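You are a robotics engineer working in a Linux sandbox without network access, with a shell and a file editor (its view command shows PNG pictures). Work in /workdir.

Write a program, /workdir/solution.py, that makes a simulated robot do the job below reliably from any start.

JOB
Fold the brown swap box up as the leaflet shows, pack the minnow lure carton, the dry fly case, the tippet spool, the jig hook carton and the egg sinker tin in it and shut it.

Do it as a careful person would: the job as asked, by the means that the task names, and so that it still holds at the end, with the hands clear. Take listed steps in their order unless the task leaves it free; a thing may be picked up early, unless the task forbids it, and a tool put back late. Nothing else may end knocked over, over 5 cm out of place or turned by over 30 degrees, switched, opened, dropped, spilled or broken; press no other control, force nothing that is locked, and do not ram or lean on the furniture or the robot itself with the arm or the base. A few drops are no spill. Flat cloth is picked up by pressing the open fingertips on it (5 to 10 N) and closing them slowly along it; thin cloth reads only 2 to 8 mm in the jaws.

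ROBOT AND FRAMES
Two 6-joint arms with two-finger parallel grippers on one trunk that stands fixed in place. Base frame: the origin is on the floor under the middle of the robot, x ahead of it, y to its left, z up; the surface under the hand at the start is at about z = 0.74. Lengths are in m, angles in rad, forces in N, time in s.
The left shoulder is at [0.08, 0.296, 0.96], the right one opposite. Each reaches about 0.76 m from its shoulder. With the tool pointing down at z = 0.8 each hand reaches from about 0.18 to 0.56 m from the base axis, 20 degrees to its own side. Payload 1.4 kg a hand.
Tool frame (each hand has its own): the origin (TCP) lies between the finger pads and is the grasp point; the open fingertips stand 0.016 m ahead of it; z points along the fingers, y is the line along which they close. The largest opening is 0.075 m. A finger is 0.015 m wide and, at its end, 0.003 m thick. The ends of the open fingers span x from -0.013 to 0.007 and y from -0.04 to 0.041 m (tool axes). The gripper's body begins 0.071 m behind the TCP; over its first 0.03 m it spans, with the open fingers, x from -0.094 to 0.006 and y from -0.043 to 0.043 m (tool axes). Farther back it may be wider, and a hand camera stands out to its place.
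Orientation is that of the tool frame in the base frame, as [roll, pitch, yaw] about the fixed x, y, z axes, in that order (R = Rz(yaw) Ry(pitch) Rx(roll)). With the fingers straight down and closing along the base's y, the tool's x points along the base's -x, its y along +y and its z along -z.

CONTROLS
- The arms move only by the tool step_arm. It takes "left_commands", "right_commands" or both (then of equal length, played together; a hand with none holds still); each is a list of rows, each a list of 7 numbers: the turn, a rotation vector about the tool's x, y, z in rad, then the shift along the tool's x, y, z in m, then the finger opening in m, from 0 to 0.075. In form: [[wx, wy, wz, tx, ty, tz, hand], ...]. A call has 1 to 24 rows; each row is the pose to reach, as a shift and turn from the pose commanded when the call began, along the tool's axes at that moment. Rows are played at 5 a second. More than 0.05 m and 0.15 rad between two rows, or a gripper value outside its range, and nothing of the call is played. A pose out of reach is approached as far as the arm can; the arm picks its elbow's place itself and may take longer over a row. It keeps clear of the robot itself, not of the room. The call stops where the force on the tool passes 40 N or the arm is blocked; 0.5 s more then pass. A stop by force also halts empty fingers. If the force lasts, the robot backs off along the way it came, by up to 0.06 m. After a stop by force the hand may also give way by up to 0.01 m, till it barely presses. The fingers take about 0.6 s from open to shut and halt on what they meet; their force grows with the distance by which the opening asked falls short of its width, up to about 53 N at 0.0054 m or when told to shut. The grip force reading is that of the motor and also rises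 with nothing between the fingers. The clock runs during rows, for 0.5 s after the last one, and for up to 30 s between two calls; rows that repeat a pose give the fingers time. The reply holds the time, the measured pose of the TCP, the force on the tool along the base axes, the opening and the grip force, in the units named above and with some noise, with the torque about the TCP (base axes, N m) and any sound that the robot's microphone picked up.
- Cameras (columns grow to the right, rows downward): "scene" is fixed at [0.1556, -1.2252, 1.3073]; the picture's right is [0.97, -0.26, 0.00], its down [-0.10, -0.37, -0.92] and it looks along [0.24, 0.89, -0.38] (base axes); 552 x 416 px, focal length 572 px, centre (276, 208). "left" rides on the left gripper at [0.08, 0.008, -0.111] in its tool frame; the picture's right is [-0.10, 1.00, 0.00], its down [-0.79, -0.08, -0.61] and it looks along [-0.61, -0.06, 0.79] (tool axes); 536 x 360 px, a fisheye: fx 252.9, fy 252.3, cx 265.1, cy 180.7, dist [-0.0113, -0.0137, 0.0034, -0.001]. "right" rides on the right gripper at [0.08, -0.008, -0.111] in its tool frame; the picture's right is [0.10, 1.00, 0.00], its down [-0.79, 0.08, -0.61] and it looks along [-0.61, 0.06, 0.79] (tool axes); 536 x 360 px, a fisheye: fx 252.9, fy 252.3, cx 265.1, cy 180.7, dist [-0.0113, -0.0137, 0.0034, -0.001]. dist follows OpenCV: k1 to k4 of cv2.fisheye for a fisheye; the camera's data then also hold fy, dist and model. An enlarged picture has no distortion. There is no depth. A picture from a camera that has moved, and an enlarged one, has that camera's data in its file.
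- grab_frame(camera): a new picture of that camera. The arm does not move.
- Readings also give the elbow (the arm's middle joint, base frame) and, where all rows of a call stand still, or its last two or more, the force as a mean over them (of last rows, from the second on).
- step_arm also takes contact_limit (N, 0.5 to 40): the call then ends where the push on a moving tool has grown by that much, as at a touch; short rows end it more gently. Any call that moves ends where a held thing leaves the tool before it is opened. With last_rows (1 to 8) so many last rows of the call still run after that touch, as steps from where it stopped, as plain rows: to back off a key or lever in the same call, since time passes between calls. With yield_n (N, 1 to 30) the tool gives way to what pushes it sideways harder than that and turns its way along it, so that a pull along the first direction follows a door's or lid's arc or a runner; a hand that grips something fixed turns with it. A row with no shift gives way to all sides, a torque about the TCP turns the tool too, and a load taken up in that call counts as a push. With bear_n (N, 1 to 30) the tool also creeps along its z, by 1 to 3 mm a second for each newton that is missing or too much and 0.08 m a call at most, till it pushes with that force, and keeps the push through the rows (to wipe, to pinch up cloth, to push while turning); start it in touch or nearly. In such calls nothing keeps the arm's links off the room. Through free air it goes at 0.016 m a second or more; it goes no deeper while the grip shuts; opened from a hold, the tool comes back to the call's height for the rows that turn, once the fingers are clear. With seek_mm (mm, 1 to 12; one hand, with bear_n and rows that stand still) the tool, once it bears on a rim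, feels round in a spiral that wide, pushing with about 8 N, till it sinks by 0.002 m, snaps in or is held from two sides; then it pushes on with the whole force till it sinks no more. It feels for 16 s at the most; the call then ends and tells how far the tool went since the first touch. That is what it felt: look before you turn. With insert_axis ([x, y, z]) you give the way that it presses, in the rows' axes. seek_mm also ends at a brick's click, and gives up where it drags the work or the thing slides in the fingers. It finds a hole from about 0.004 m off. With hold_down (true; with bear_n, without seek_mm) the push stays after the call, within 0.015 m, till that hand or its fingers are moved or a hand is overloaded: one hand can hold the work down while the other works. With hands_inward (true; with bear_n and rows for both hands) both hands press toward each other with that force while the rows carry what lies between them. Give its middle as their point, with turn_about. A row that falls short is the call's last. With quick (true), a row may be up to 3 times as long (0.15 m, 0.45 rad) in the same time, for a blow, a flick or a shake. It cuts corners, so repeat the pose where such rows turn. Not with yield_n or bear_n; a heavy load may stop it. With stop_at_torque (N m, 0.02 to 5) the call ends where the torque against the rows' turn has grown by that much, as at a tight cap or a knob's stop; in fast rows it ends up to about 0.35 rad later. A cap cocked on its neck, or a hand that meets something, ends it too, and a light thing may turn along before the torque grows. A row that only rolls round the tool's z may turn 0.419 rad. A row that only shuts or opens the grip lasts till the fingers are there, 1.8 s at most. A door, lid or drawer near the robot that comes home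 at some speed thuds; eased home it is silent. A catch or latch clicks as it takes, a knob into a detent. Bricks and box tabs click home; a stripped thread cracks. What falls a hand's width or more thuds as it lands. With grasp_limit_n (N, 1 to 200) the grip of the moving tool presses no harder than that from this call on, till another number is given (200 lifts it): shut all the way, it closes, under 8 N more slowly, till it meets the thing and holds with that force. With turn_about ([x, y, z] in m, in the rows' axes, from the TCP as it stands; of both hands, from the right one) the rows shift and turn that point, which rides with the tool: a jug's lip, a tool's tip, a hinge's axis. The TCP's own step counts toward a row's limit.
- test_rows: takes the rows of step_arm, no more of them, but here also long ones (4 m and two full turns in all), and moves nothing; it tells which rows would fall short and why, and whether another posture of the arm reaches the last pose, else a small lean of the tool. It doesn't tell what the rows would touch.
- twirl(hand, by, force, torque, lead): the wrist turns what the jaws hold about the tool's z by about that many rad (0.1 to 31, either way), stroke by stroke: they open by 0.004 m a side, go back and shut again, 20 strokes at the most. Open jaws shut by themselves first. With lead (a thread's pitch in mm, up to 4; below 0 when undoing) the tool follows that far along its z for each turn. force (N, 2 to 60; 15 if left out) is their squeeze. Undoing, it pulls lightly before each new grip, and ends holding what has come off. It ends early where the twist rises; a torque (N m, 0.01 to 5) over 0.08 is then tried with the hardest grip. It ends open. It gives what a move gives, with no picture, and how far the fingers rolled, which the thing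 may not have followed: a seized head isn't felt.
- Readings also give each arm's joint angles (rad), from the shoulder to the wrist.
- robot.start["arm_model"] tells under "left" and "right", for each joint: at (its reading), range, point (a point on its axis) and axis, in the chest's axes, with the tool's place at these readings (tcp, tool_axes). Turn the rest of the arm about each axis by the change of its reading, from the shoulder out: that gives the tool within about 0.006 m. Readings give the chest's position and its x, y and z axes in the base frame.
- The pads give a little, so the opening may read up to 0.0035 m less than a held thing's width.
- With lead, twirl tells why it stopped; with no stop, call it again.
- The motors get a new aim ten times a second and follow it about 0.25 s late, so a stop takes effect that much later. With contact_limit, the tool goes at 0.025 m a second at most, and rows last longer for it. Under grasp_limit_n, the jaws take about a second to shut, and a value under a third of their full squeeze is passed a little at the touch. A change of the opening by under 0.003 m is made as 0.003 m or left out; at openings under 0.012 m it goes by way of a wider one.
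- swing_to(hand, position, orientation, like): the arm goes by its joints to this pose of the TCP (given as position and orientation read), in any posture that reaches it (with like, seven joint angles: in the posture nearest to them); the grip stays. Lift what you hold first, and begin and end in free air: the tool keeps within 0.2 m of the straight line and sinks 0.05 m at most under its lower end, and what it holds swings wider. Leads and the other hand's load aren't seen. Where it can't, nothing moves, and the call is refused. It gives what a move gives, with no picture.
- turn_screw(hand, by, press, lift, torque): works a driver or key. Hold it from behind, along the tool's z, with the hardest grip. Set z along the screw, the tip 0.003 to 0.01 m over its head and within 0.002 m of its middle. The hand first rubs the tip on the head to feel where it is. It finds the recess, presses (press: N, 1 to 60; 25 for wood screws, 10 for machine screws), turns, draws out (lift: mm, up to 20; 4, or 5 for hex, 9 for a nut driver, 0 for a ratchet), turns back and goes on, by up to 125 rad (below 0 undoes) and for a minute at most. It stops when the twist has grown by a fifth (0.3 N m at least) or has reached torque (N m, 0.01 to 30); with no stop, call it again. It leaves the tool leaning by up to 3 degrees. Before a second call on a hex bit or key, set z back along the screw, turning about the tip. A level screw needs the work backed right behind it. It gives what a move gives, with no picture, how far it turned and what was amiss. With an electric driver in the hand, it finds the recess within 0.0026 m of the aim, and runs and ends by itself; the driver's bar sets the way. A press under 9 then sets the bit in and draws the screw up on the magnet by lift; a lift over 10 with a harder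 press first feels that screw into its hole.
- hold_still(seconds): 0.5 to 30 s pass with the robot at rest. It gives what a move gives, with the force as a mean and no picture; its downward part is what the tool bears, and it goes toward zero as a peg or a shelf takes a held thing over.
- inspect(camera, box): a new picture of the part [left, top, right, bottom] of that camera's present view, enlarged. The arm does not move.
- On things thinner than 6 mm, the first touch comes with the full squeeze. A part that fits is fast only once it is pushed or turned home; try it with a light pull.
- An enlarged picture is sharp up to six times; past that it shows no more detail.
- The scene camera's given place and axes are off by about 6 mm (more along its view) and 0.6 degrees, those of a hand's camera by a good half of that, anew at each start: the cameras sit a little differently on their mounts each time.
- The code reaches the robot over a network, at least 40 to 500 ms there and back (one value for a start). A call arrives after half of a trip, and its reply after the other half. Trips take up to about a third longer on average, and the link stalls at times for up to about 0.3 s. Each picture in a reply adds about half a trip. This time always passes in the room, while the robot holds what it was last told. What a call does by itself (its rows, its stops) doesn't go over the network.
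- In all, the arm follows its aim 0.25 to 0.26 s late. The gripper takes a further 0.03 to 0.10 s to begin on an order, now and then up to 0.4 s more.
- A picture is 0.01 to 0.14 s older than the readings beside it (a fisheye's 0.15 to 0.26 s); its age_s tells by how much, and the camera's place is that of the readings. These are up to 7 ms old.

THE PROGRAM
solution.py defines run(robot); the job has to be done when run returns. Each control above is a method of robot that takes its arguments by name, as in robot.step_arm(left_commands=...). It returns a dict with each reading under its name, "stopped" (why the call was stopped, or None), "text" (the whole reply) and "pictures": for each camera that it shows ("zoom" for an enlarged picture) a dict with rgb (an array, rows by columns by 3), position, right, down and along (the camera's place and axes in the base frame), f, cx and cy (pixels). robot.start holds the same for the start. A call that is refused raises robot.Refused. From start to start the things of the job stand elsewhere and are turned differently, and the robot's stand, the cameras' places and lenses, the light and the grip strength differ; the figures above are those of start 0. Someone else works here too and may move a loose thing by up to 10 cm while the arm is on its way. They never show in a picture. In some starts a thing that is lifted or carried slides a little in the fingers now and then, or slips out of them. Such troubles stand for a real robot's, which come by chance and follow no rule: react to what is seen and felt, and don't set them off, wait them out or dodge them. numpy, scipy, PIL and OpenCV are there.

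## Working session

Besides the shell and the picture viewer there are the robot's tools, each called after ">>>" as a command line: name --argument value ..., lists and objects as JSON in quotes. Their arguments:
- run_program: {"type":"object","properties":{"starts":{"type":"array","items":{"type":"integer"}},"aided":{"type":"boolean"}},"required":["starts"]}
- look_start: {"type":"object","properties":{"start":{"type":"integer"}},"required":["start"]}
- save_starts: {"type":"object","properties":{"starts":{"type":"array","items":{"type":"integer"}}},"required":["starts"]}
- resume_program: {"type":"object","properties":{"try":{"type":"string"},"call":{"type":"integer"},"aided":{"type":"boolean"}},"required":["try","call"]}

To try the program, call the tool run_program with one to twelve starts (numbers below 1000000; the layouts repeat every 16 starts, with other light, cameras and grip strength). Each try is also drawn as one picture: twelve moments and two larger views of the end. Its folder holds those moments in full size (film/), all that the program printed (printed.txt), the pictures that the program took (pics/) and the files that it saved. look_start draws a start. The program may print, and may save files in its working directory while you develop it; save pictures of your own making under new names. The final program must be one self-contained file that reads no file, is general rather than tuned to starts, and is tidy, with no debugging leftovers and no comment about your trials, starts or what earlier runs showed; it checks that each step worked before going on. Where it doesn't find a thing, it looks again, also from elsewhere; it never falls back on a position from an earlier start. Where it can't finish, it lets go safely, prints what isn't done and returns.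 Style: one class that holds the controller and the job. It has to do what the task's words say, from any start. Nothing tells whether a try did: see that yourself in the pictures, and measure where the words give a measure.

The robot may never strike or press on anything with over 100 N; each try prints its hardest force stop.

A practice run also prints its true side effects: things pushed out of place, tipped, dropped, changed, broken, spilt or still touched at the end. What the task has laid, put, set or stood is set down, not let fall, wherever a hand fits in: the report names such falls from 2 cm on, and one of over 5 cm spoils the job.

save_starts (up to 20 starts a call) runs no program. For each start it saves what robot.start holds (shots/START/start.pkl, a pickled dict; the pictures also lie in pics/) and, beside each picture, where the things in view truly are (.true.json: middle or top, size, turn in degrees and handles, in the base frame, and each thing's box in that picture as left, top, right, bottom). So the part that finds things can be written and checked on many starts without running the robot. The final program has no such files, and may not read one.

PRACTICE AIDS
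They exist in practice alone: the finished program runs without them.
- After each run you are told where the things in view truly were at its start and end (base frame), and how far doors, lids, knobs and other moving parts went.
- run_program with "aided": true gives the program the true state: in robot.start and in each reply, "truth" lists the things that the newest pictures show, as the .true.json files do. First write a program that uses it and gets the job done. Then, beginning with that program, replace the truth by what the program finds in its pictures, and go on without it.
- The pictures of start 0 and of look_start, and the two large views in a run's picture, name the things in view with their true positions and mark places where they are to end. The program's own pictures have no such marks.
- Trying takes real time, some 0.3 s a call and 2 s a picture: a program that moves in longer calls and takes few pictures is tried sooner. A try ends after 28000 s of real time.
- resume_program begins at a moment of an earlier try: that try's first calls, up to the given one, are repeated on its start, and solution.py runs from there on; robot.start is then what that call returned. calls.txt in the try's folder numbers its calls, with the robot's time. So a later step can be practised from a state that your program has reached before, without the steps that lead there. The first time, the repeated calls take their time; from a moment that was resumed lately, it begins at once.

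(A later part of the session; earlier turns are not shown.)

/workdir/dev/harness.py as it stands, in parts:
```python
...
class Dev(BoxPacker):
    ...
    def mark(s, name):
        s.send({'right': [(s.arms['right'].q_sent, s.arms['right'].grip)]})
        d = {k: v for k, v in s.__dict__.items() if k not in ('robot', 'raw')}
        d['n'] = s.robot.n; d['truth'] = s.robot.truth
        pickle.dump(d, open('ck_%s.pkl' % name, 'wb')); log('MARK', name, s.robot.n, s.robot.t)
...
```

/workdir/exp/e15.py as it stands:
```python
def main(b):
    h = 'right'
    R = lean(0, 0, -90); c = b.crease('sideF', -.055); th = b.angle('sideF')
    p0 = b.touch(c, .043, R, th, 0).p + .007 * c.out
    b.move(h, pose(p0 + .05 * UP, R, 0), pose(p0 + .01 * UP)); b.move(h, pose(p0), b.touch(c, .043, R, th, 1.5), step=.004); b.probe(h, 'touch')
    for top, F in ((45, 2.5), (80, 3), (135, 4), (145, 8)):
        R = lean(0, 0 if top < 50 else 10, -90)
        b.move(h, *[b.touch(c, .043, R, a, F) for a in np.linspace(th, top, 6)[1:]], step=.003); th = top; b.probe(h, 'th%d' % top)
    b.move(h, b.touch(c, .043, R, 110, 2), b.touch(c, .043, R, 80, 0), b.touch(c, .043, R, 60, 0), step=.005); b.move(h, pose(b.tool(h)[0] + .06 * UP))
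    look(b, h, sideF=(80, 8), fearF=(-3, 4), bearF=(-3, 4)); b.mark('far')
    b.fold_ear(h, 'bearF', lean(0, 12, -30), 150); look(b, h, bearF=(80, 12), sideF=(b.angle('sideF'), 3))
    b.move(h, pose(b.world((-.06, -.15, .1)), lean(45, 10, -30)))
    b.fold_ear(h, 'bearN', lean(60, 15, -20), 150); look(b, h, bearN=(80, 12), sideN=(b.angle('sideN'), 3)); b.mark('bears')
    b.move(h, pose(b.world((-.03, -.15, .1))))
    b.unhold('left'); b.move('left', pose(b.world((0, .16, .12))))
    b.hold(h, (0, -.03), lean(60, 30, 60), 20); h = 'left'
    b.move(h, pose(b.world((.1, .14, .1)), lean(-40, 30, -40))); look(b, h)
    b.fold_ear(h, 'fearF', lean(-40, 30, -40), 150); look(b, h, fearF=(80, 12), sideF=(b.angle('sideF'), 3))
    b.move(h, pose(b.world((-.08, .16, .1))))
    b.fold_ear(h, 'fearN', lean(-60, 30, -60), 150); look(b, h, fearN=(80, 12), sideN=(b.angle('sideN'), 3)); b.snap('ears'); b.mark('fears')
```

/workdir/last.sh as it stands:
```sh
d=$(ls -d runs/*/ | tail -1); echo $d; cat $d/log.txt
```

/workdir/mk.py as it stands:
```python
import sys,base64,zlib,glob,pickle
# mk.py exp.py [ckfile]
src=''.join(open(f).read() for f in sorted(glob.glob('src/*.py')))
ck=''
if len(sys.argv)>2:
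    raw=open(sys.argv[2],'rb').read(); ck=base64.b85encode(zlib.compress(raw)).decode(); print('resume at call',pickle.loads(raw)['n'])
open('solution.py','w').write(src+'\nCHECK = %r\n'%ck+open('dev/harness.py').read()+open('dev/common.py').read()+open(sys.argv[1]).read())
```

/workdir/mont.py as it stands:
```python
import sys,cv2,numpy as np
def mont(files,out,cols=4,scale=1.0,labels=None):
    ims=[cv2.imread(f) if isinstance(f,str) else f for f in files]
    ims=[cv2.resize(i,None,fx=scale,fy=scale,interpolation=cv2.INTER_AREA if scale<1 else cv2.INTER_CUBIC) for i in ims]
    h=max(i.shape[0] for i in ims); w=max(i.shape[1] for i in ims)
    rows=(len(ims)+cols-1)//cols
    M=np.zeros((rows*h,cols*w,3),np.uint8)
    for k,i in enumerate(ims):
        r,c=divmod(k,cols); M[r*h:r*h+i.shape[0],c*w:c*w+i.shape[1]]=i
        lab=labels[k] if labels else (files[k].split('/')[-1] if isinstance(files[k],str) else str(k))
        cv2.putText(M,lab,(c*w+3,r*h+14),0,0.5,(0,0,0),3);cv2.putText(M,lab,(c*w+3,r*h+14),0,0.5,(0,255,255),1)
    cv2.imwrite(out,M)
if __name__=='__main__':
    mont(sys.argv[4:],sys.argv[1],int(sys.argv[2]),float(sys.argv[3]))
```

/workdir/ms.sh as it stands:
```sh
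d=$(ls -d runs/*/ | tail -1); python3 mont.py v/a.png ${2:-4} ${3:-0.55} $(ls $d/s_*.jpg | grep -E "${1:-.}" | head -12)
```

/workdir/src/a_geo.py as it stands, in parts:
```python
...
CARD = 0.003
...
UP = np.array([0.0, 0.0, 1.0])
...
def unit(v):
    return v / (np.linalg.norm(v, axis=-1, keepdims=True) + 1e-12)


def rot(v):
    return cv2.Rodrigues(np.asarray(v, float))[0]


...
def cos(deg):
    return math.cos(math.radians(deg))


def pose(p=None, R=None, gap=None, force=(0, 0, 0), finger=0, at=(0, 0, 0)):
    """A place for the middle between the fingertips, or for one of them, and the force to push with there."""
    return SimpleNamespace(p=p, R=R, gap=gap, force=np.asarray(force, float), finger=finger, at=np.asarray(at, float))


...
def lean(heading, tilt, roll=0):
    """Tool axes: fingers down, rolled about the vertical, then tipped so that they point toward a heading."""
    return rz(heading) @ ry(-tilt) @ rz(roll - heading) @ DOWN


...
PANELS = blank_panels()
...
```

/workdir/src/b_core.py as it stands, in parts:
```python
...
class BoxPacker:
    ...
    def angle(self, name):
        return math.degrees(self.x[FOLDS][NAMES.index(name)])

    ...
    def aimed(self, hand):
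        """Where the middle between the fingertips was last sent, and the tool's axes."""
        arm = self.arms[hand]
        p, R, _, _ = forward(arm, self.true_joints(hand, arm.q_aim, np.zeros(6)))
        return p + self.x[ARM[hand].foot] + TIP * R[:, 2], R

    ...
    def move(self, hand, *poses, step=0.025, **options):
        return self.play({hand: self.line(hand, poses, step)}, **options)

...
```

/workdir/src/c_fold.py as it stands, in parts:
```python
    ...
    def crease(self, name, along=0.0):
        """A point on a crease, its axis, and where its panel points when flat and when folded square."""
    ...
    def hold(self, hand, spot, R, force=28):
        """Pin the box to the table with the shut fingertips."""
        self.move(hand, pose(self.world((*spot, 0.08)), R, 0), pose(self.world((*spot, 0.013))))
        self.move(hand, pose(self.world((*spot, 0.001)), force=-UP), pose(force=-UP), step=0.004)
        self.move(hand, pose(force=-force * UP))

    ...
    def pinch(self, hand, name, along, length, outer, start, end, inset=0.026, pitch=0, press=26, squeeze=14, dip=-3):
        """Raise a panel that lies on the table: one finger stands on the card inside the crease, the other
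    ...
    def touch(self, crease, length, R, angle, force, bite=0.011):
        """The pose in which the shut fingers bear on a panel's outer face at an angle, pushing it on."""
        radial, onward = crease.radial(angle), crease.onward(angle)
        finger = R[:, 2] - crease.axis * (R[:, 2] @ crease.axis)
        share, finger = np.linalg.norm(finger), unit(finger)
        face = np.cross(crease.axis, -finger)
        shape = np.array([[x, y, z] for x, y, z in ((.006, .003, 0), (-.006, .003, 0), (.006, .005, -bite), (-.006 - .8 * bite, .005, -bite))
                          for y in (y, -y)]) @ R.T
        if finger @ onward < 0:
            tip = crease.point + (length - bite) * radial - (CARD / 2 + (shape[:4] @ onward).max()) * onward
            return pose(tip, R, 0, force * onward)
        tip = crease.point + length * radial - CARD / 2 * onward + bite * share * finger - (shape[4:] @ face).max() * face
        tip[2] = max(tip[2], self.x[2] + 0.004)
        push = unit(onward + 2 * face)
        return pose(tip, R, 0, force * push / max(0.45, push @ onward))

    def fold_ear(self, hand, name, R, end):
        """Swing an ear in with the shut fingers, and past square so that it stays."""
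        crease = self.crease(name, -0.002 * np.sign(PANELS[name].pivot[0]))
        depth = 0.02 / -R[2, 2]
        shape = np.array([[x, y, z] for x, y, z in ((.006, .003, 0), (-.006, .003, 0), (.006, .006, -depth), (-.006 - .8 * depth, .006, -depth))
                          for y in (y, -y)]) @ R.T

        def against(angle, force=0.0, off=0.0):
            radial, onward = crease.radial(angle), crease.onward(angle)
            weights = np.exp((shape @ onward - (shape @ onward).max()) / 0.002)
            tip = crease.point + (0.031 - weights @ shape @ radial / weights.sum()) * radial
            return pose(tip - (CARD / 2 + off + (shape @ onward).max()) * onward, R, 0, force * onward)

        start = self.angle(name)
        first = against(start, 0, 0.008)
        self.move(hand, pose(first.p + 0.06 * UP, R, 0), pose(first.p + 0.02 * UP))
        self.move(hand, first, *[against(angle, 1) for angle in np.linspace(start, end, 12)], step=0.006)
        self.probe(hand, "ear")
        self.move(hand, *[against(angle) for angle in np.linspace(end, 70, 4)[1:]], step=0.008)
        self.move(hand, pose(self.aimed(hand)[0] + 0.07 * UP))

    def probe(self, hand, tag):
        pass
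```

>>> resume_program --try "027_start15" --call 277 --aided true

```text
start 15: the program ran to its end; ended at 439 s after 63 calls; force stops 0; side effects: swap box is still touched; picture: runs/028_start15/film.png
truly, at the start (base frame, m): brown swap box middle [0.4, -0.09, 0.741], turned -180.0 degrees; minnow lure carton middle [0.505, 0.23, 0.76], turned -90.0 degrees; brown swap box inside top [0.4, -0.092, 0.743], turned -180.0 degrees; dry fly case middle [0.42, 0.27, 0.757], turned -90.0 degrees; tippet spool middle [0.49, 0.136, 0.757], turned 102.0 degrees; jig hook carton middle [0.42, 0.178, 0.757], turned -90.0 degrees; egg sinker tin middle [0.339, 0.27, 0.758], turned 23.0 degrees; brown swap box right side middle [0.277, -0.09, 0.741], turned to 0.0 degrees (shut 90.0, open 0.0); brown swap box right front ear middle [0.277, 0.015, 0.741], turned to -0.0 degrees (shut 90.0, open 0.0); brown swap box front wall middle [0.4, 0.013, 0.741], turned to -0.0 degrees (shut 90.0, open 0.0); brown swap box right back ear middle [0.277, -0.193, 0.741], turned to 0.0 degrees (shut 90.0, open 0.0); brown swap box wall top middle [0.4, 0.038, 0.741], turned to -0.0 degrees (shut 90.0, open 0.0); brown swap box inner wall middle [0.4, 0.062, 0.741], turned to 0.0 degrees (shut 90.0, open 0.0); brown swap box back wall middle [0.4, -0.194, 0.741], turned to -0.0 degrees (shut 90.0, open 0.0); swap goods board middle [0.4, 0.23, 0.744], turned -90.0 degrees; brown swap box right lid wing middle [0.287, -0.294, 0.741], turned to 0.0 degrees (shut 90.0, open 0.0)
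truly, at the end (base frame, m): brown swap box middle [0.426, -0.099, 0.741], turned 177.0 degrees; minnow lure carton middle [0.505, 0.23, 0.76], turned -90.0 degrees; brown swap box inside top [0.426, -0.101, 0.743], turned 177.0 degrees; dry fly case middle [0.42, 0.27, 0.757], turned -90.0 degrees; tippet spool middle [0.49, 0.136, 0.757], turned 102.0 degrees; jig hook carton middle [0.42, 0.178, 0.757], turned -90.0 degrees; egg sinker tin middle [0.339, 0.27, 0.758], turned 23.0 degrees; brown swap box back wall middle [0.421, -0.202, 0.741], turned to 0.0 degrees (shut 90.0, open 0.0); brown swap box right front ear middle [0.348, -0.011, 0.769], turned to 76.1 degrees (shut 90.0, open 0.0); brown swap box right back ear middle [0.337, -0.18, 0.768], turned to 74.7 degrees (shut 90.0, open 0.0); brown swap box right side middle [0.318, -0.094, 0.762], turned to 74.4 degrees (shut 90.0, open 0.0); brown swap box left side middle [0.548, -0.105, 0.747], turned to 13.4 degrees (shut 90.0, open 0.0); brown swap box front wall middle [0.43, 0.004, 0.741], turned to -0.0 degrees (shut 90.0, open 0.0); brown swap box wall top middle [0.432, 0.029, 0.742], turned to 0.0 degrees (shut 90.0, open 0.0); brown swap box left back ear middle [0.543, -0.207, 0.746], turned to -0.8 degrees (shut 90.0, open 0.0); brown swap box inner wall middle [0.433, 0.053, 0.742], turned to -0.0 degrees (shut 90.0, open 0.0)
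truly, parts that move: brown swap box right side turns from 90 (shut) to 0 (open) degrees: 0 at the start, 0 to 92.4 on the way, 74.4 at the end; brown swap box right front ear turns from 90 (shut) to 0 (open) degrees: -0 at the start, -6.6 to 144.2 on the way, 76.1 at the end; brown swap box front wall turns from 90 (shut) to 0 (open) degrees: -0 at the start, -0 to 0.3 on the way, -0 at the end; brown swap box right back ear turns from 90 (shut) to 0 (open) degrees: 0 at the start, -6.6 to 144.7 on the way, 74.7 at the end; brown swap box wall top turns from 90 (shut) to 0 (open) degrees: -0 at the start, -0 to -0 on the way, 0 at the end; brown swap box inner wall turns from 90 (shut) to 0 (open) degrees: 0 at the start, 0 to 0 on the way, -0 at the end; brown swap box back wall turns from 90 (shut) to 0 (open) degrees: -0 at the start, -0 to -0 on the way, 0 at the end; brown swap box right lid wing turns from 90 (shut) to 0 (open) degrees: 0 at the start, 0 to 0 on the way, 0 at the end
```

```bash
cd /workdir && sh last.sh | cut -c1-200; sh ms.sh 'th|ear' 4 0.65
```

```text
runs/028_start15/
# 279 touch right t 340.3 tip [134.4 -56.4   8.7] miss [ 1.7 -1.5 -0.9] [ 0.5 -0.  -0.4] F [ 2.2 -0.3  0.8] gap 0.0187 grip 6.3
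    touch {'Nside': 82.9, 'Nfront ear': -6.6, 'Fside': 13.7} ([0.425, -0.099, 0.741], 177.0, 0)
# 281 th45 right t 342.3 tip [110.1 -56.7  15. ] miss [-16.8  -0.7  -6.4] [-0.2  3.8 -0.2] F [-6.2 -2.  -0.5] gap 0.0 grip 25.6
    th45 {'Nside': 82.9, 'Nfront ear': -6.6, 'Nback ear': -6.6, 'Fside': 17.3} ([0.425, -0.099, 0.741], 177.0, 0)
# 283 th80 right t 345.8 tip [ 83.9 -56.1  18.1] miss [-27.7   0.5 -14.1] [0.5 5.7 0.8] F [-0.6 -0.3 -0.2] gap 0.0 grip 26.4
    th80 {'Nside': 82.9, 'Nfront ear': -6.6, 'Fside': 17.3} ([0.425, -0.099, 0.741], 177.0, 0)
   clearance right 13 at call 285
# 285 th135 right t 349.5 tip [ 37.9 -60.2   2.4] miss [-41.7  -2.8 -20.7] [-0.4  8.8  1.4] F [ 5.9  0.5 -1.7] gap 0.0 grip 25.8
    th135 {'Nside': 82.9, 'Nfront ear': -6.6, 'Nback ear': -6.6, 'Fside': 17.3} ([0.425, -0.099, 0.741], 177.0, 0)
   clearance right 6 at call 287
# 287 th145 right t 351.6 tip [ 26.6 -60.7   1.1] miss [-47.9  -2.9 -16.4] [-0.2  9.9  0.9] F [ 5.8 -1.2  4.3] gap 0.0 grip 25.8
    th145 {'Nside': 82.9, 'Nfront ear': -6.6, 'Nback ear': -6.6, 'Fside': 17.3} ([0.425, -0.099, 0.741], 177.0, 0)
   clearance right 10 at call 289
  fit 0292_right 0.55 176 shift [-0.3 -0.1  0.1] sideF 78/17 fearF -3/0 bearF -3/0 sideN 79/83
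MARK far 293 358.3
   clearance right 9 at call 295
# 296 ear right t 368.7 tip [ 83.3 -45.8  27.5] miss [5.6 3.2 0. ] [ 1.3 -1.2 -0.3] F [-5.3 -2.  -0.3] gap 0.0 grip 25.6
    ear {'Nside': 82.9, 'Nfront ear': -6.6, 'Nback ear': -6.6, 'Fside': 13.3, 'Fback ear': -1.0} ([0.425, -0.099, 0.741], 177.0, 0)
  fit 0301_right 0.38 227 shift [0. 0. 0.] sideF 78/13 fearF -3/0 bearF 80/-1 sideN 79/83
# 305 ear right t 384.6 tip [-88.3 -62.3  21.1] miss [-5.4 -6.5 -4.8] [-1.3  1.3 -0.4] F [ 4.5 -0.9 -1.5] gap 0.0 grip 25.2
    ear {'Nside': 75.0, 'Nfront ear': -6.6, 'Nback ear': 144.7, 'Fside': 13.3} ([0.425, -0.099, 0.741], 177.0, 0)
  fit 0310_right 0.54 294 shift [1.6 0.1 0.4] fearF -3/0 sideN 78/75 bearN 77/75
MARK bears 311 390.2
  fit 0321_left 0.51 210 shift [ 0.3 -0.6  1.4] sideF 72/13 fearF -4/0 bearF 72/-1 sideN 78/75
# 324 ear left t 416.7 tip [98.8 51.1 33.9] miss [ 9.8 -4.8  6.8] [-1.  -1.9  0.2] F [-9.8  8.4  1.5] gap 0.0 grip 39.5
    ear {'Nside': 74.7, 'Nback ear': 74.7, 'Fside': 13.4, 'Ffront ear': -0.9, 'Fback ear': -0.8} ([0.425, -0.099, 0.741], 177.0, 0)
  fit 0329_left 0.47 210 shift [0. 0. 0.] sideF 72/13 fearF 80/-1 bearF 72/-1 sideN 78/75
   clearance left 9 at call 332
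# 333 ear left t 432.7 tip [-84.   51.1  22.4] miss [-0.7  2.5 -3.9] [1.3 0.  0.5] F [-1.1  4.1  2.3] gap 0.0 grip 38.8
    ear {'Nside': 76.6, 'Nfront ear': 144.2, 'Nback ear': 74.7, 'Fside': 13.4, 'Fback ear': -0.8} ([0.426, -0.099, 0.741], 177.0, 0)
  fit 0338_left 0.75 307 shift [0.5 0.9 0.4] sideF 71/13 fearF 74/? bearF 70/-1 sideN 75/74 fearN 76/76
    ears {'Nside': 74.4, 'Nfront ear': 76.1, 'Nback ear': 74.7, 'Fside': 13.4, 'Fback ear': -0.8} ([0.426, -0.099, 0.741], 177.0, 0)
MARK fears 340 438.5
```

View /workdir/v/a.png

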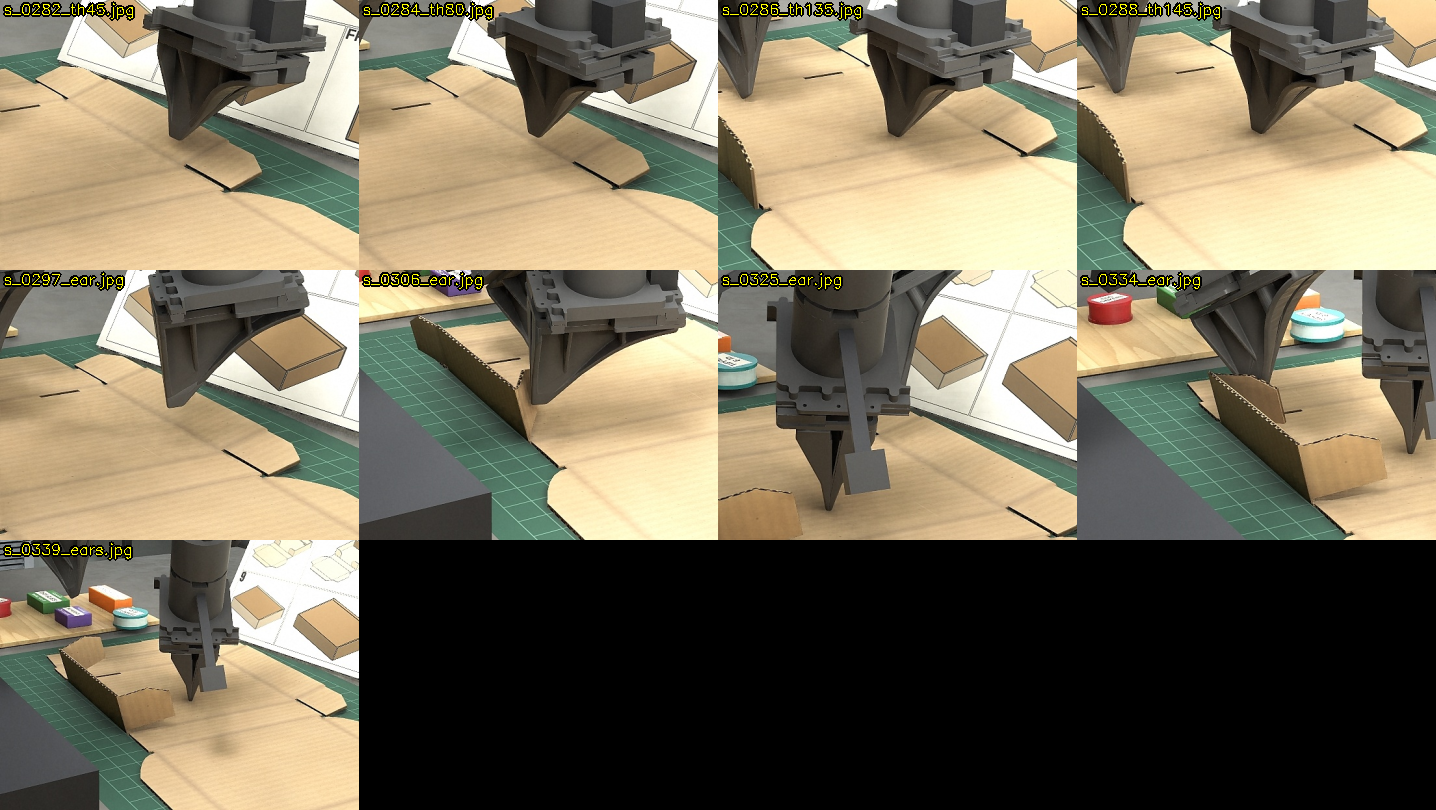

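```bash
cd /workdir && python3 - <<'E'
s=open('/workdir/src/c_fold.py').read()
s=s.replace("crease = self.crease(name, -0.002 * np.sign(PANELS[name].pivot[0]))\n        depth = 0.02 /","crease = self.crease(name, -0.008 * np.sign(PANELS[name].pivot[0]))\n        depth = 0.026 /")
s=s.replace("(0.031 - weights","(0.034 - weights").replace("against(angle, 1) for","against(angle, 1.2) for")
open('/workdir/src/c_fold.py','w').write(s)
s=open('/workdir/exp/e15.py').read()
s=s.replace("    R = lean(0, 0, -90); c =","    b.move(h, pose(gap=0), pose(gap=0), pose(gap=0), grasp_limit_n=200)\n    R = lean(0, 0, -90); c =")
s=s.replace("lean(0, 12, -30), 150","lean(50, 28, 0), 163").replace("lean(60, 15, -20), 150","lean(110, 28, 0), 163").replace("lean(-40, 30, -40), 150","lean(-50, 30, -40), 163").replace("lean(-60, 30, -60), 150","lean(-100, 30, -60), 163")
s=s.replace("sideF=(80, 8)","sideF=(60, 20)").replace("(80, 12)","(65, 25)")
open('/workdir/exp/e15.py','w').write(s)
E
python3 mk.py exp/e15.py runs/027_start15/ck_p2.pkl && python3 dry.py
```

```text
resume at call 277
   clearance right 13 at call 286
   clearance right 6 at call 288
   clearance right 10 at call 290
dry ok 338 calls 103 s
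```

>>> resume_program --try "027_start15" --call 277 --aided true

```text
start 15: the program ran to its end; ended at 446 s after 64 calls; force stops 0; side effects: swap box is still touched; picture: runs/029_start15/film.png
truly, at the start (base frame, m): brown swap box middle [0.4, -0.09, 0.741], turned -180.0 degrees; minnow lure carton middle [0.505, 0.23, 0.76], turned -90.0 degrees; brown swap box inside top [0.4, -0.092, 0.743], turned -180.0 degrees; dry fly case middle [0.42, 0.27, 0.757], turned -90.0 degrees; tippet spool middle [0.49, 0.136, 0.757], turned 102.0 degrees; jig hook carton middle [0.42, 0.178, 0.757], turned -90.0 degrees; egg sinker tin middle [0.339, 0.27, 0.758], turned 23.0 degrees; brown swap box right side middle [0.277, -0.09, 0.741], turned to 0.0 degrees (shut 90.0, open 0.0); brown swap box right front ear middle [0.277, 0.015, 0.741], turned to -0.0 degrees (shut 90.0, open 0.0); brown swap box front wall middle [0.4, 0.013, 0.741], turned to -0.0 degrees (shut 90.0, open 0.0); brown swap box right back ear middle [0.277, -0.193, 0.741], turned to 0.0 degrees (shut 90.0, open 0.0); brown swap box wall top middle [0.4, 0.038, 0.741], turned to -0.0 degrees (shut 90.0, open 0.0); brown swap box inner wall middle [0.4, 0.062, 0.741], turned to 0.0 degrees (shut 90.0, open 0.0); brown swap box back wall middle [0.4, -0.194, 0.741], turned to -0.0 degrees (shut 90.0, open 0.0); swap goods board middle [0.4, 0.23, 0.744], turned -90.0 degrees; brown swap box right lid wing middle [0.287, -0.294, 0.741], turned to 0.0 degrees (shut 90.0, open 0.0)
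truly, at the end (base frame, m): brown swap box middle [0.426, -0.099, 0.741], turned 178.0 degrees; minnow lure carton middle [0.505, 0.23, 0.76], turned -90.0 degrees; brown swap box inside top [0.426, -0.1, 0.743], turned 178.0 degrees; dry fly case middle [0.42, 0.27, 0.757], turned -90.0 degrees; tippet spool middle [0.49, 0.136, 0.757], turned 102.0 degrees; jig hook carton middle [0.42, 0.178, 0.757], turned -90.0 degrees; egg sinker tin middle [0.339, 0.27, 0.758], turned 23.0 degrees; brown swap box back wall middle [0.422, -0.202, 0.741], turned to 0.0 degrees (shut 90.0, open 0.0); brown swap box right front ear middle [0.328, 0.011, 0.763], turned to 2.8 degrees (shut 90.0, open 0.0); brown swap box right side middle [0.322, -0.094, 0.763], turned to 83.0 degrees (shut 90.0, open 0.0); brown swap box right back ear middle [0.32, -0.197, 0.763], turned to 4.0 degrees (shut 90.0, open 0.0); brown swap box left side middle [0.549, -0.104, 0.744], turned to 7.5 degrees (shut 90.0, open 0.0); brown swap box front wall middle [0.431, 0.005, 0.742], turned to 0.0 degrees (shut 90.0, open 0.0); brown swap box wall top middle [0.432, 0.029, 0.742], turned to 0.1 degrees (shut 90.0, open 0.0); brown swap box left back ear middle [0.545, -0.206, 0.744], turned to 0.1 degrees (shut 90.0, open 0.0); brown swap box inner wall middle [0.433, 0.054, 0.742], turned to 1.4 degrees (shut 90.0, open 0.0)
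truly, parts that move: brown swap box right side turns from 90 (shut) to 0 (open) degrees: 0 at the start, 0 to 134.4 on the way, 83 at the end; brown swap box right front ear turns from 90 (shut) to 0 (open) degrees: -0 at the start, -6.6 to 15.3 on the way, 2.8 at the end; brown swap box front wall turns from 90 (shut) to 0 (open) degrees: -0 at the start, -2 to 1.5 on the way, 0 at the end; brown swap box right back ear turns from 90 (shut) to 0 (open) degrees: 0 at the start, -6.6 to 16.9 on the way, 4 at the end; brown swap box wall top turns from 90 (shut) to 0 (open) degrees: -0 at the start, -0 to 0.8 on the way, 0.1 at the end; brown swap box inner wall turns from 90 (shut) to 0 (open) degrees: 0 at the start, 0 to 1.5 on the way, 1.4 at the end; brown swap box back wall turns from 90 (shut) to 0 (open) degrees: -0 at the start, -7.1 to 0.5 on the way, 0 at the end; brown swap box right lid wing turns from 90 (shut) to 0 (open) degrees: 0 at the start, 0 to 0 on the way, 0 at the end
```

```bash
cd /workdir && sh last.sh | cut -c1-200; sh ms.sh 'th|ear' 4 0.6
```

```text
runs/029_start15/
# 280 touch right t 340.5 tip [137.4 -55.3   8.9] miss [ 4.8 -0.6 -0.6] [ 0.4 -0.9 -0.3] F [ 8.1  0.9 -1.4] gap 0.0 grip 39.6
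    touch {'Nside': 82.9, 'Nfront ear': -6.6, 'Fside': 8.3} ([0.425, -0.099, 0.741], 177.0, 0)
# 282 th45 right t 342.4 tip [112.1 -55.   14.9] miss [-14.7   0.9  -6.4] [0.  3.4 0.3] F [11.   1.3 -3.4] gap 0.0 grip 39.6
    th45 {'Nside': 82.9, 'Nfront ear': -6.6, 'Nback ear': -6.6, 'Fside': 13.4} ([0.425, -0.099, 0.741], 177.0, 0)
# 284 th80 right t 345.9 tip [ 85.5 -56.   18.6] miss [-26.2   0.6 -13.6] [0.3 5.4 0.8] F [ 5.4  1.5 -2.5] gap 0.0 grip 39.2
    th80 {'Nside': 82.9, 'Nfront ear': -6.6, 'Fside': 13.4} ([0.425, -0.099, 0.741], 177.0, 0)
   clearance right 13 at call 286
# 286 th135 right t 349.6 tip [ 36.  -61.2   2. ] miss [-43.6  -3.7 -21.1] [-0.5  8.8  1.1] F [-1.6 -2.3  0.4] gap 0.0 grip 39.8
    th135 {'Nside': 82.9, 'Nfront ear': -6.6, 'Nback ear': -6.6, 'Fside': 13.4} ([0.425, -0.099, 0.741], 177.0, 0)
   clearance right 6 at call 288
# 288 th145 right t 351.7 tip [ 26.7 -60.6   2. ] miss [-47.9  -2.9 -15.5] [-0.1  9.6  1.1] F [ 7.4 -1.3  4.7] gap 0.0 grip 39.5
    th145 {'Nside': 82.9, 'Nfront ear': -6.6, 'Nback ear': -6.6, 'Fside': 13.4} ([0.425, -0.099, 0.741], 177.0, 0)
   clearance right 10 at call 290
  fit 0293_right 0.97 120 shift [-0.3 -0.3  0.1] sideF 24/13 fearF -3/0 bearF -1/0 sideN 79/83
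MARK far 294 358.5
# 297 ear right t 370.8 tip [109.2 -47.2  14.6] miss [-0.6 -0.4 -4.1] [0.6 0.2 0.1] F [-4.6 -1.7  2.1] gap 0.0 grip 39.2
    ear {'Nside': 82.9, 'Nfront ear': -6.6, 'Nback ear': -6.6, 'Fside': 7.9, 'Fback ear': -0.6} ([0.425, -0.099, 0.741], 177.0, 0)
  fit 0302_right 1.0 115 shift [-0.   0.1  0.2] sideF 10/8 fearF -0/? bearF -1/-1 sideN 79/83
# 306 ear right t 388.7 tip [-99.3 -53.7  20.9] miss [-12.2  -5.7   1.8] [-1.   3.2 -0.3] F [ 4.3 -2.7  2.5] gap 0.0 grip 39.6
    ear {'Nside': 134.4, 'Nfront ear': -6.6, 'front wall': 1.1, 'Nback ear': -0.5, 'Ffront ear': 1.1} ([0.425, -0.098, 0.741], 177.0, 0)
  fit 0311_right 0.93 121 shift [ 0.4 -0.6 -0.1] sideN 79/83 bearN 5/4
MARK bears 312 395.1
  fit 0322_left 0.99 110 shift [ 2.1 -0.1  1.8] sideN 79/83
# 325 ear left t 421.7 tip [114.   42.   14.9] miss [-0.  -2.6 -2. ] [-0.1 -0.1  0. ] F [-7.4  6.3  1.3] gap 0.0 grip 39.1
    ear {'Nside': 82.9, 'front wall': 1.1, 'Nback ear': 4.1, 'Fside': 7.3, 'Ffront ear': -0.5} ([0.426, -0.098, 0.741], 177.0, 0)
  fit 0330_left 0.99 115 shift [-0.4 -1.1  0.1] fearF -1/-0 sideN 79/83
   clearance left -7 at call 333
# 334 ear left t 439.4 tip [-114.4   98.9   18.3] miss [-23.8  56.8  -0.7] [12.1  6.8  3.4] F [-1.3 12.6 11.5] gap 0.0 grip 40.0
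    ear {'Nside': 101.9, 'Nfront ear': 15.2, 'front wall': -1.6, 'Nback ear': 4.1, 'wall top': 0.8, 'inner wall': 1.5, 'Fside': 7.5} ([0.426, -0.099, 0.742], 178.0, 0)
   clearance left -4 at call 336
  fit 0339_left 0.87 217 shift [1.1 1.2 0.1] sideN 79/83 fearN 85/3
    ears {'Nside': 83.0, 'Nfront ear': 2.8, 'Nback ear': 4.0, 'inner wall': 1.4, 'Fside': 7.5} ([0.426, -0.099, 0.741], 178.0, 0)
MARK fears 341 445.6
```

```bash
cd /workdir && python3 - <<'E'
s=open('/workdir/src/c_fold.py').read()
s=s.replace("if finger @ onward < 0:","if finger @ onward > 0:")
i=s.index("    def fold_ear"); j=s.index("    def probe")
s=s[:i]+'''    def fold_ear(self, hand, name, R0, end, sway=12):
        """Swing an ear in with the shut fingers, and past square so that it stays."""
        crease = self.crease(name, -0.005 * np.sign(PANELS[name].pivot[0]))
        inward = unit(crease.up * (1, 1, 0))

        def against(angle, force=0.0, off=0.0):
            radial, onward = crease.radial(angle), crease.onward(angle)
            R = rot(np.cross(inward, UP) * math.radians(sway) * cos(angle)) @ R0
            depth = 0.023 / -R[2, 2]
            shape = np.array([[x, y, z] for x, y, z in ((.006, .003, 0), (-.006, .003, 0), (.006, .007, -depth), (-.006 - .8 * depth, .007, -depth))
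                              for y in (y, -y)]) @ R.T
            weights = np.exp((shape @ onward - (shape @ onward).max()) / 0.003)
            tip = crease.point + (0.04 - weights @ shape @ radial / weights.sum()) * radial
            return pose(tip - (CARD / 2 + off + (shape @ onward).max()) * onward, R, 0, force * onward)

        start = self.angle(name)
        first = against(start, 0, 0.008)
        self.move(hand, pose(first.p + 0.06 * UP, first.R, 0), pose(first.p + 0.02 * UP))
        self.move(hand, first, *[against(angle, 1.2) for angle in np.linspace(start, end, 12)], step=0.006)
        self.probe(hand, "ear")
        self.move(hand, *[against(angle) for angle in np.linspace(end, 70, 4)[1:]], step=0.008)
        self.move(hand, pose(self.aimed(hand)[0] + 0.07 * UP))

'''+s[j:]
open('/workdir/src/c_fold.py','w').write(s)
s=open('/workdir/exp/e15.py').read()
s=s.replace("lean(50, 28, 0), 163","lean(80, 30, 80), 160, 6").replace("lean(110, 28, 0), 163","lean(85, 30, 85), 160").replace("lean(-50, 30, -40), 163","lean(-80, 35, -80), 160").replace("lean(-100, 30, -60), 163","lean(-85, 35, -85), 160")
s=s.replace("; b.probe(h, 'touch')","").replace("b.hold(h, (0, -.03), lean(60, 30, 60), 20)","b.hold(h, (0, -.045), lean(75, 35, 75), 20)")
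s=s.replace("b.mark('far')","b.mark('far')\n    if b.angle('sideF') < 60: return")
open('/workdir/exp/e15.py','w').write(s)
E
python3 mk.py exp/e15.py runs/027_start15/ck_p2.pkl && python3 dry.py
```

```text
resume at call 277
   clearance right 12 at call 287
dry ok 292 calls 22 s
```

>>> resume_program --try "027_start15" --call 277 --aided true

```text
start 15: the program ran to its end; ended at 420 s after 46 calls; force stops 0; side effects: swap box is still touched; picture: runs/030_start15/film.png
truly, at the start (base frame, m): brown swap box middle [0.4, -0.09, 0.741], turned -180.0 degrees; minnow lure carton middle [0.505, 0.23, 0.76], turned -90.0 degrees; brown swap box inside top [0.4, -0.092, 0.743], turned -180.0 degrees; dry fly case middle [0.42, 0.27, 0.757], turned -90.0 degrees; tippet spool middle [0.49, 0.136, 0.757], turned 102.0 degrees; jig hook carton middle [0.42, 0.178, 0.757], turned -90.0 degrees; egg sinker tin middle [0.339, 0.27, 0.758], turned 23.0 degrees; brown swap box right side middle [0.277, -0.09, 0.741], turned to 0.0 degrees (shut 90.0, open 0.0); brown swap box right front ear middle [0.277, 0.015, 0.741], turned to -0.0 degrees (shut 90.0, open 0.0); brown swap box front wall middle [0.4, 0.013, 0.741], turned to -0.0 degrees (shut 90.0, open 0.0); brown swap box right back ear middle [0.277, -0.193, 0.741], turned to 0.0 degrees (shut 90.0, open 0.0); brown swap box wall top middle [0.4, 0.038, 0.741], turned to -0.0 degrees (shut 90.0, open 0.0); brown swap box inner wall middle [0.4, 0.062, 0.741], turned to 0.0 degrees (shut 90.0, open 0.0); brown swap box back wall middle [0.4, -0.194, 0.741], turned to -0.0 degrees (shut 90.0, open 0.0); swap goods board middle [0.4, 0.23, 0.744], turned -90.0 degrees; brown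 swap box right lid wing middle [0.287, -0.294, 0.741], turned to 0.0 degrees (shut 90.0, open 0.0)
truly, at the end (base frame, m): brown swap box middle [0.425, -0.099, 0.741], turned 177.0 degrees; minnow lure carton middle [0.505, 0.23, 0.76], turned -90.0 degrees; brown swap box inside top [0.425, -0.101, 0.743], turned 177.0 degrees; dry fly case middle [0.42, 0.27, 0.757], turned -90.0 degrees; tippet spool middle [0.49, 0.136, 0.757], turned 102.0 degrees; jig hook carton middle [0.42, 0.178, 0.757], turned -90.0 degrees; egg sinker tin middle [0.339, 0.27, 0.758], turned 23.0 degrees; brown swap box back wall middle [0.42, -0.202, 0.741], turned to 0.0 degrees (shut 90.0, open 0.0); brown swap box right back ear middle [0.338, -0.176, 0.768], turned to 83.8 degrees (shut 90.0, open 0.0); brown swap box left back ear middle [0.509, -0.184, 0.771], turned to 83.2 degrees (shut 90.0, open 0.0); brown swap box left front ear middle [0.541, 0.001, 0.761], turned to -1.4 degrees (shut 90.0, open 0.0); brown swap box right side middle [0.319, -0.094, 0.763], turned to 76.9 degrees (shut 90.0, open 0.0); brown swap box left side middle [0.535, -0.104, 0.761], turned to 66.3 degrees (shut 90.0, open 0.0); brown swap box lid middle [0.415, -0.3, 0.741], turned to -0.0 degrees (shut 90.0, open 0.0); brown swap box inner wall middle [0.432, 0.053, 0.742], turned to -0.0 degrees (shut 90.0, open 0.0); brown swap box wall top middle [0.431, 0.029, 0.742], turned to -0.0 degrees (shut 90.0, open 0.0)
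truly, parts that move: brown swap box right side turns from 90 (shut) to 0 (open) degrees: 0 at the start, 0 to 82.9 on the way, 76.9 at the end; brown swap box right front ear turns from 90 (shut) to 0 (open) degrees: -0 at the start, -6.6 to -0 on the way, -6.6 at the end; brown swap box front wall turns from 90 (shut) to 0 (open) degrees: -0 at the start, -0 to 0.3 on the way, 0.1 at the end; brown swap box right back ear turns from 90 (shut) to 0 (open) degrees: 0 at the start, -6.6 to 161.7 on the way, 83.8 at the end; brown swap box wall top turns from 90 (shut) to 0 (open) degrees: -0 at the start, -0 to -0 on the way, -0 at the end; brown swap box inner wall turns from 90 (shut) to 0 (open) degrees: 0 at the start, 0 to 0 on the way, -0 at the end; brown swap box back wall turns from 90 (shut) to 0 (open) degrees: -0 at the start, -0 to -0 on the way, 0 at the end; brown swap box right lid wing turns from 90 (shut) to 0 (open) degrees: 0 at the start, 0 to 0 on the way, 0 at the end
(hand, pose(first.p + 0.06 * UP, first.R, 0), pose(first.p + 0.02 * UP))
    ~~~~~~~~~^^^^^^^^^^^^^^^^^^^^^^^^^^^^^^^^^^^^^^^^^^^^^^^^^^^^^^^^^^^^^^^^^^^^^^^^
  File "solution.py", line 473, in move
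    return self.play({hand: self.line(hand, poses, step)}, **options)
                            ~~~~~~~~~^^^^^^^^^^^^^^^^^^^
  File "solution.py", line 868, in line
    rows = BoxPacker.line(s, hand, poses, step)
  File "solution.py", line 412, in line
    raise Failed("the %s hand does not reach %s" % (hand, np.round(p, 3)))
<run_path>.Failed: the left hand does not reach [ 0.558 -0.002  0.807]
```

```bash
cd /workdir && sh last.sh | cut -c1-200; sh ms.sh 'th|ear' 5 0.55
```

```text
runs/030_start15/
# 281 th45 right t 343.2 tip [141.9 -56.6  10.3] miss [ 3.5 -1.8 -9.5] [ 0.4 -0.3 -0.9] F [10.7 -0.3 -2.6] gap 0.0 grip 39.6
    th45 {'Nside': 82.9, 'Nfront ear': -6.6, 'Fside': 30.8} ([0.425, -0.099, 0.741], 177.0, 0)
# 283 th80 right t 346.7 tip [123.8 -56.7  27.8] miss [ 6.1 -2.1 -5.8] [ 0.3 -1.  -1.1] F [10.3  1.2 -2.5] gap 0.0 grip 39.2
    th80 {'Nside': 82.9, 'Nfront ear': -6.6, 'Fside': 66.2} ([0.425, -0.099, 0.741], 177.0, 0)
# 285 th135 right t 350.7 tip [ 90.1 -56.6  28.3] miss [ 8.2 -2.1  1.2] [ 0.6 -1.4 -0.9] F [ 9.1 -1.   2.7] gap 0.0 grip 39.8
    th135 {'Nside': 82.9, 'Nfront ear': -6.6, 'Fside': 112.3} ([0.425, -0.099, 0.741], 177.0, 0)
   clearance right 12 at call 287
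# 287 th145 right t 352.6 tip [ 77.8 -56.8  21.3] miss [ 0.3 -1.9 -1.6] [ 0.4 -0.1 -0.9] F [ 7.2 -1.4  6.7] gap 0.0 grip 39.5
    th145 {'Nside': 82.9, 'Nfront ear': -6.6, 'Fside': 137.0, 'Ffront ear': -5.3, 'Fback ear': -5.2} ([0.425, -0.099, 0.741], 177.0, 0)
  fit 0292_right 0.88 170 shift [ 0.7 -0.3  0.1] sideF 72/73 bearF -1/-1 sideN 79/83
MARK far 293 359.4
# 297 ear right t 375.1 tip [ 93.5 -43.   23.2] miss [ 3.7  1.3 -0.6] [ 0.7 -0.7 -0.1] F [-4.3 -1.5  1.6] gap 0.0 grip 40.0
    ear {'Nside': 82.9, 'Nfront ear': -6.6, 'Nback ear': -6.6, 'Fside': 66.4, 'Ffront ear': -1.4, 'Fback ear': 160.7} ([0.425, -0.099, 0.741], 177.0, 0)
  fit 0302_right 0.93 252 shift [0.2 0.2 0. ] sideF 66/66 bearF 86/83 sideN 79/83
# 307 ear right t 399.2 tip [-92.2 -43.3  19.8] miss [-4.9  0.7 -2.3] [ 0.2  1.3 -0.3] F [-2.4 -1.8  1.4] gap 0.0 grip 39.3
    ear {'Nside': 77.0, 'Nfront ear': -6.6, 'Nback ear': 161.7, 'Fside': 66.3, 'Ffront ear': -1.4} ([0.425, -0.099, 0.741], 177.0, 0)
  fit 0312_right 0.87 276 shift [0.6 0.1 0.8] sideN 75/77 bearN 85/84
MARK bears 313 405.1
  fit 0323_left 0.96 213 shift [ 2.4 -0.6  2.2] bearF 85/83
Traceback (most recent call last):
  File "solution.py", line 919, in run
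    main(b)
    ~~~~^^^
  File "solution.py", line 994, in main
    b.fold_ear(h, 'fearF', lean(-80, 35, -80), 160); look(b, h, fearF=(65, 25), sideF=(b.angle('sideF'), 3))
    ~~~~~~~~~~^^^^^^^^^^^^^^^^^^^^^^^^^^^^^^^^^^^^^
  File "solution.py", line 818, in fold_ear
    self.move(hand, pose(first.p + 0.06 * UP, first.R, 0), pose(first.p + 0.02 * UP))
    ~~~~~~~~~^^^^^^^^^^^^^^^^^^^^^^^^^^^^^^^^^^^^^^^^^^^^^^^^^^^^^^^^^^^^^^^^^^^^^^^^
  File "solution.py", line 473, in move
    return self.play({hand: self.line(hand, poses, step)}, **options)
                            ~~~~~~~~~^^^^^^^^^^^^^^^^^^^
  File "solution.py", line 868, in line
    rows = BoxPacker.line(s, hand, poses, step)
  File "solution.py", line 412, in line
    raise Failed("the %s hand does not reach %s" % (hand, np.round(p, 3)))
<run_path>.Failed: the left hand does not reach [ 0.558 -0.002  0.807]
```

```bash
cd /workdir
python3 - <<'E'
import cv2,numpy as np
ims=[cv2.imread(f'/workdir/shots/{i}/pics/000_scene.png') for i in (15,2,14,5,7,9)]
cv2.imwrite('/workdir/v/a.png',np.vstack([np.hstack(ims[:3]),np.hstack(ims[3:])]))
E
```

```text
(no output)
```

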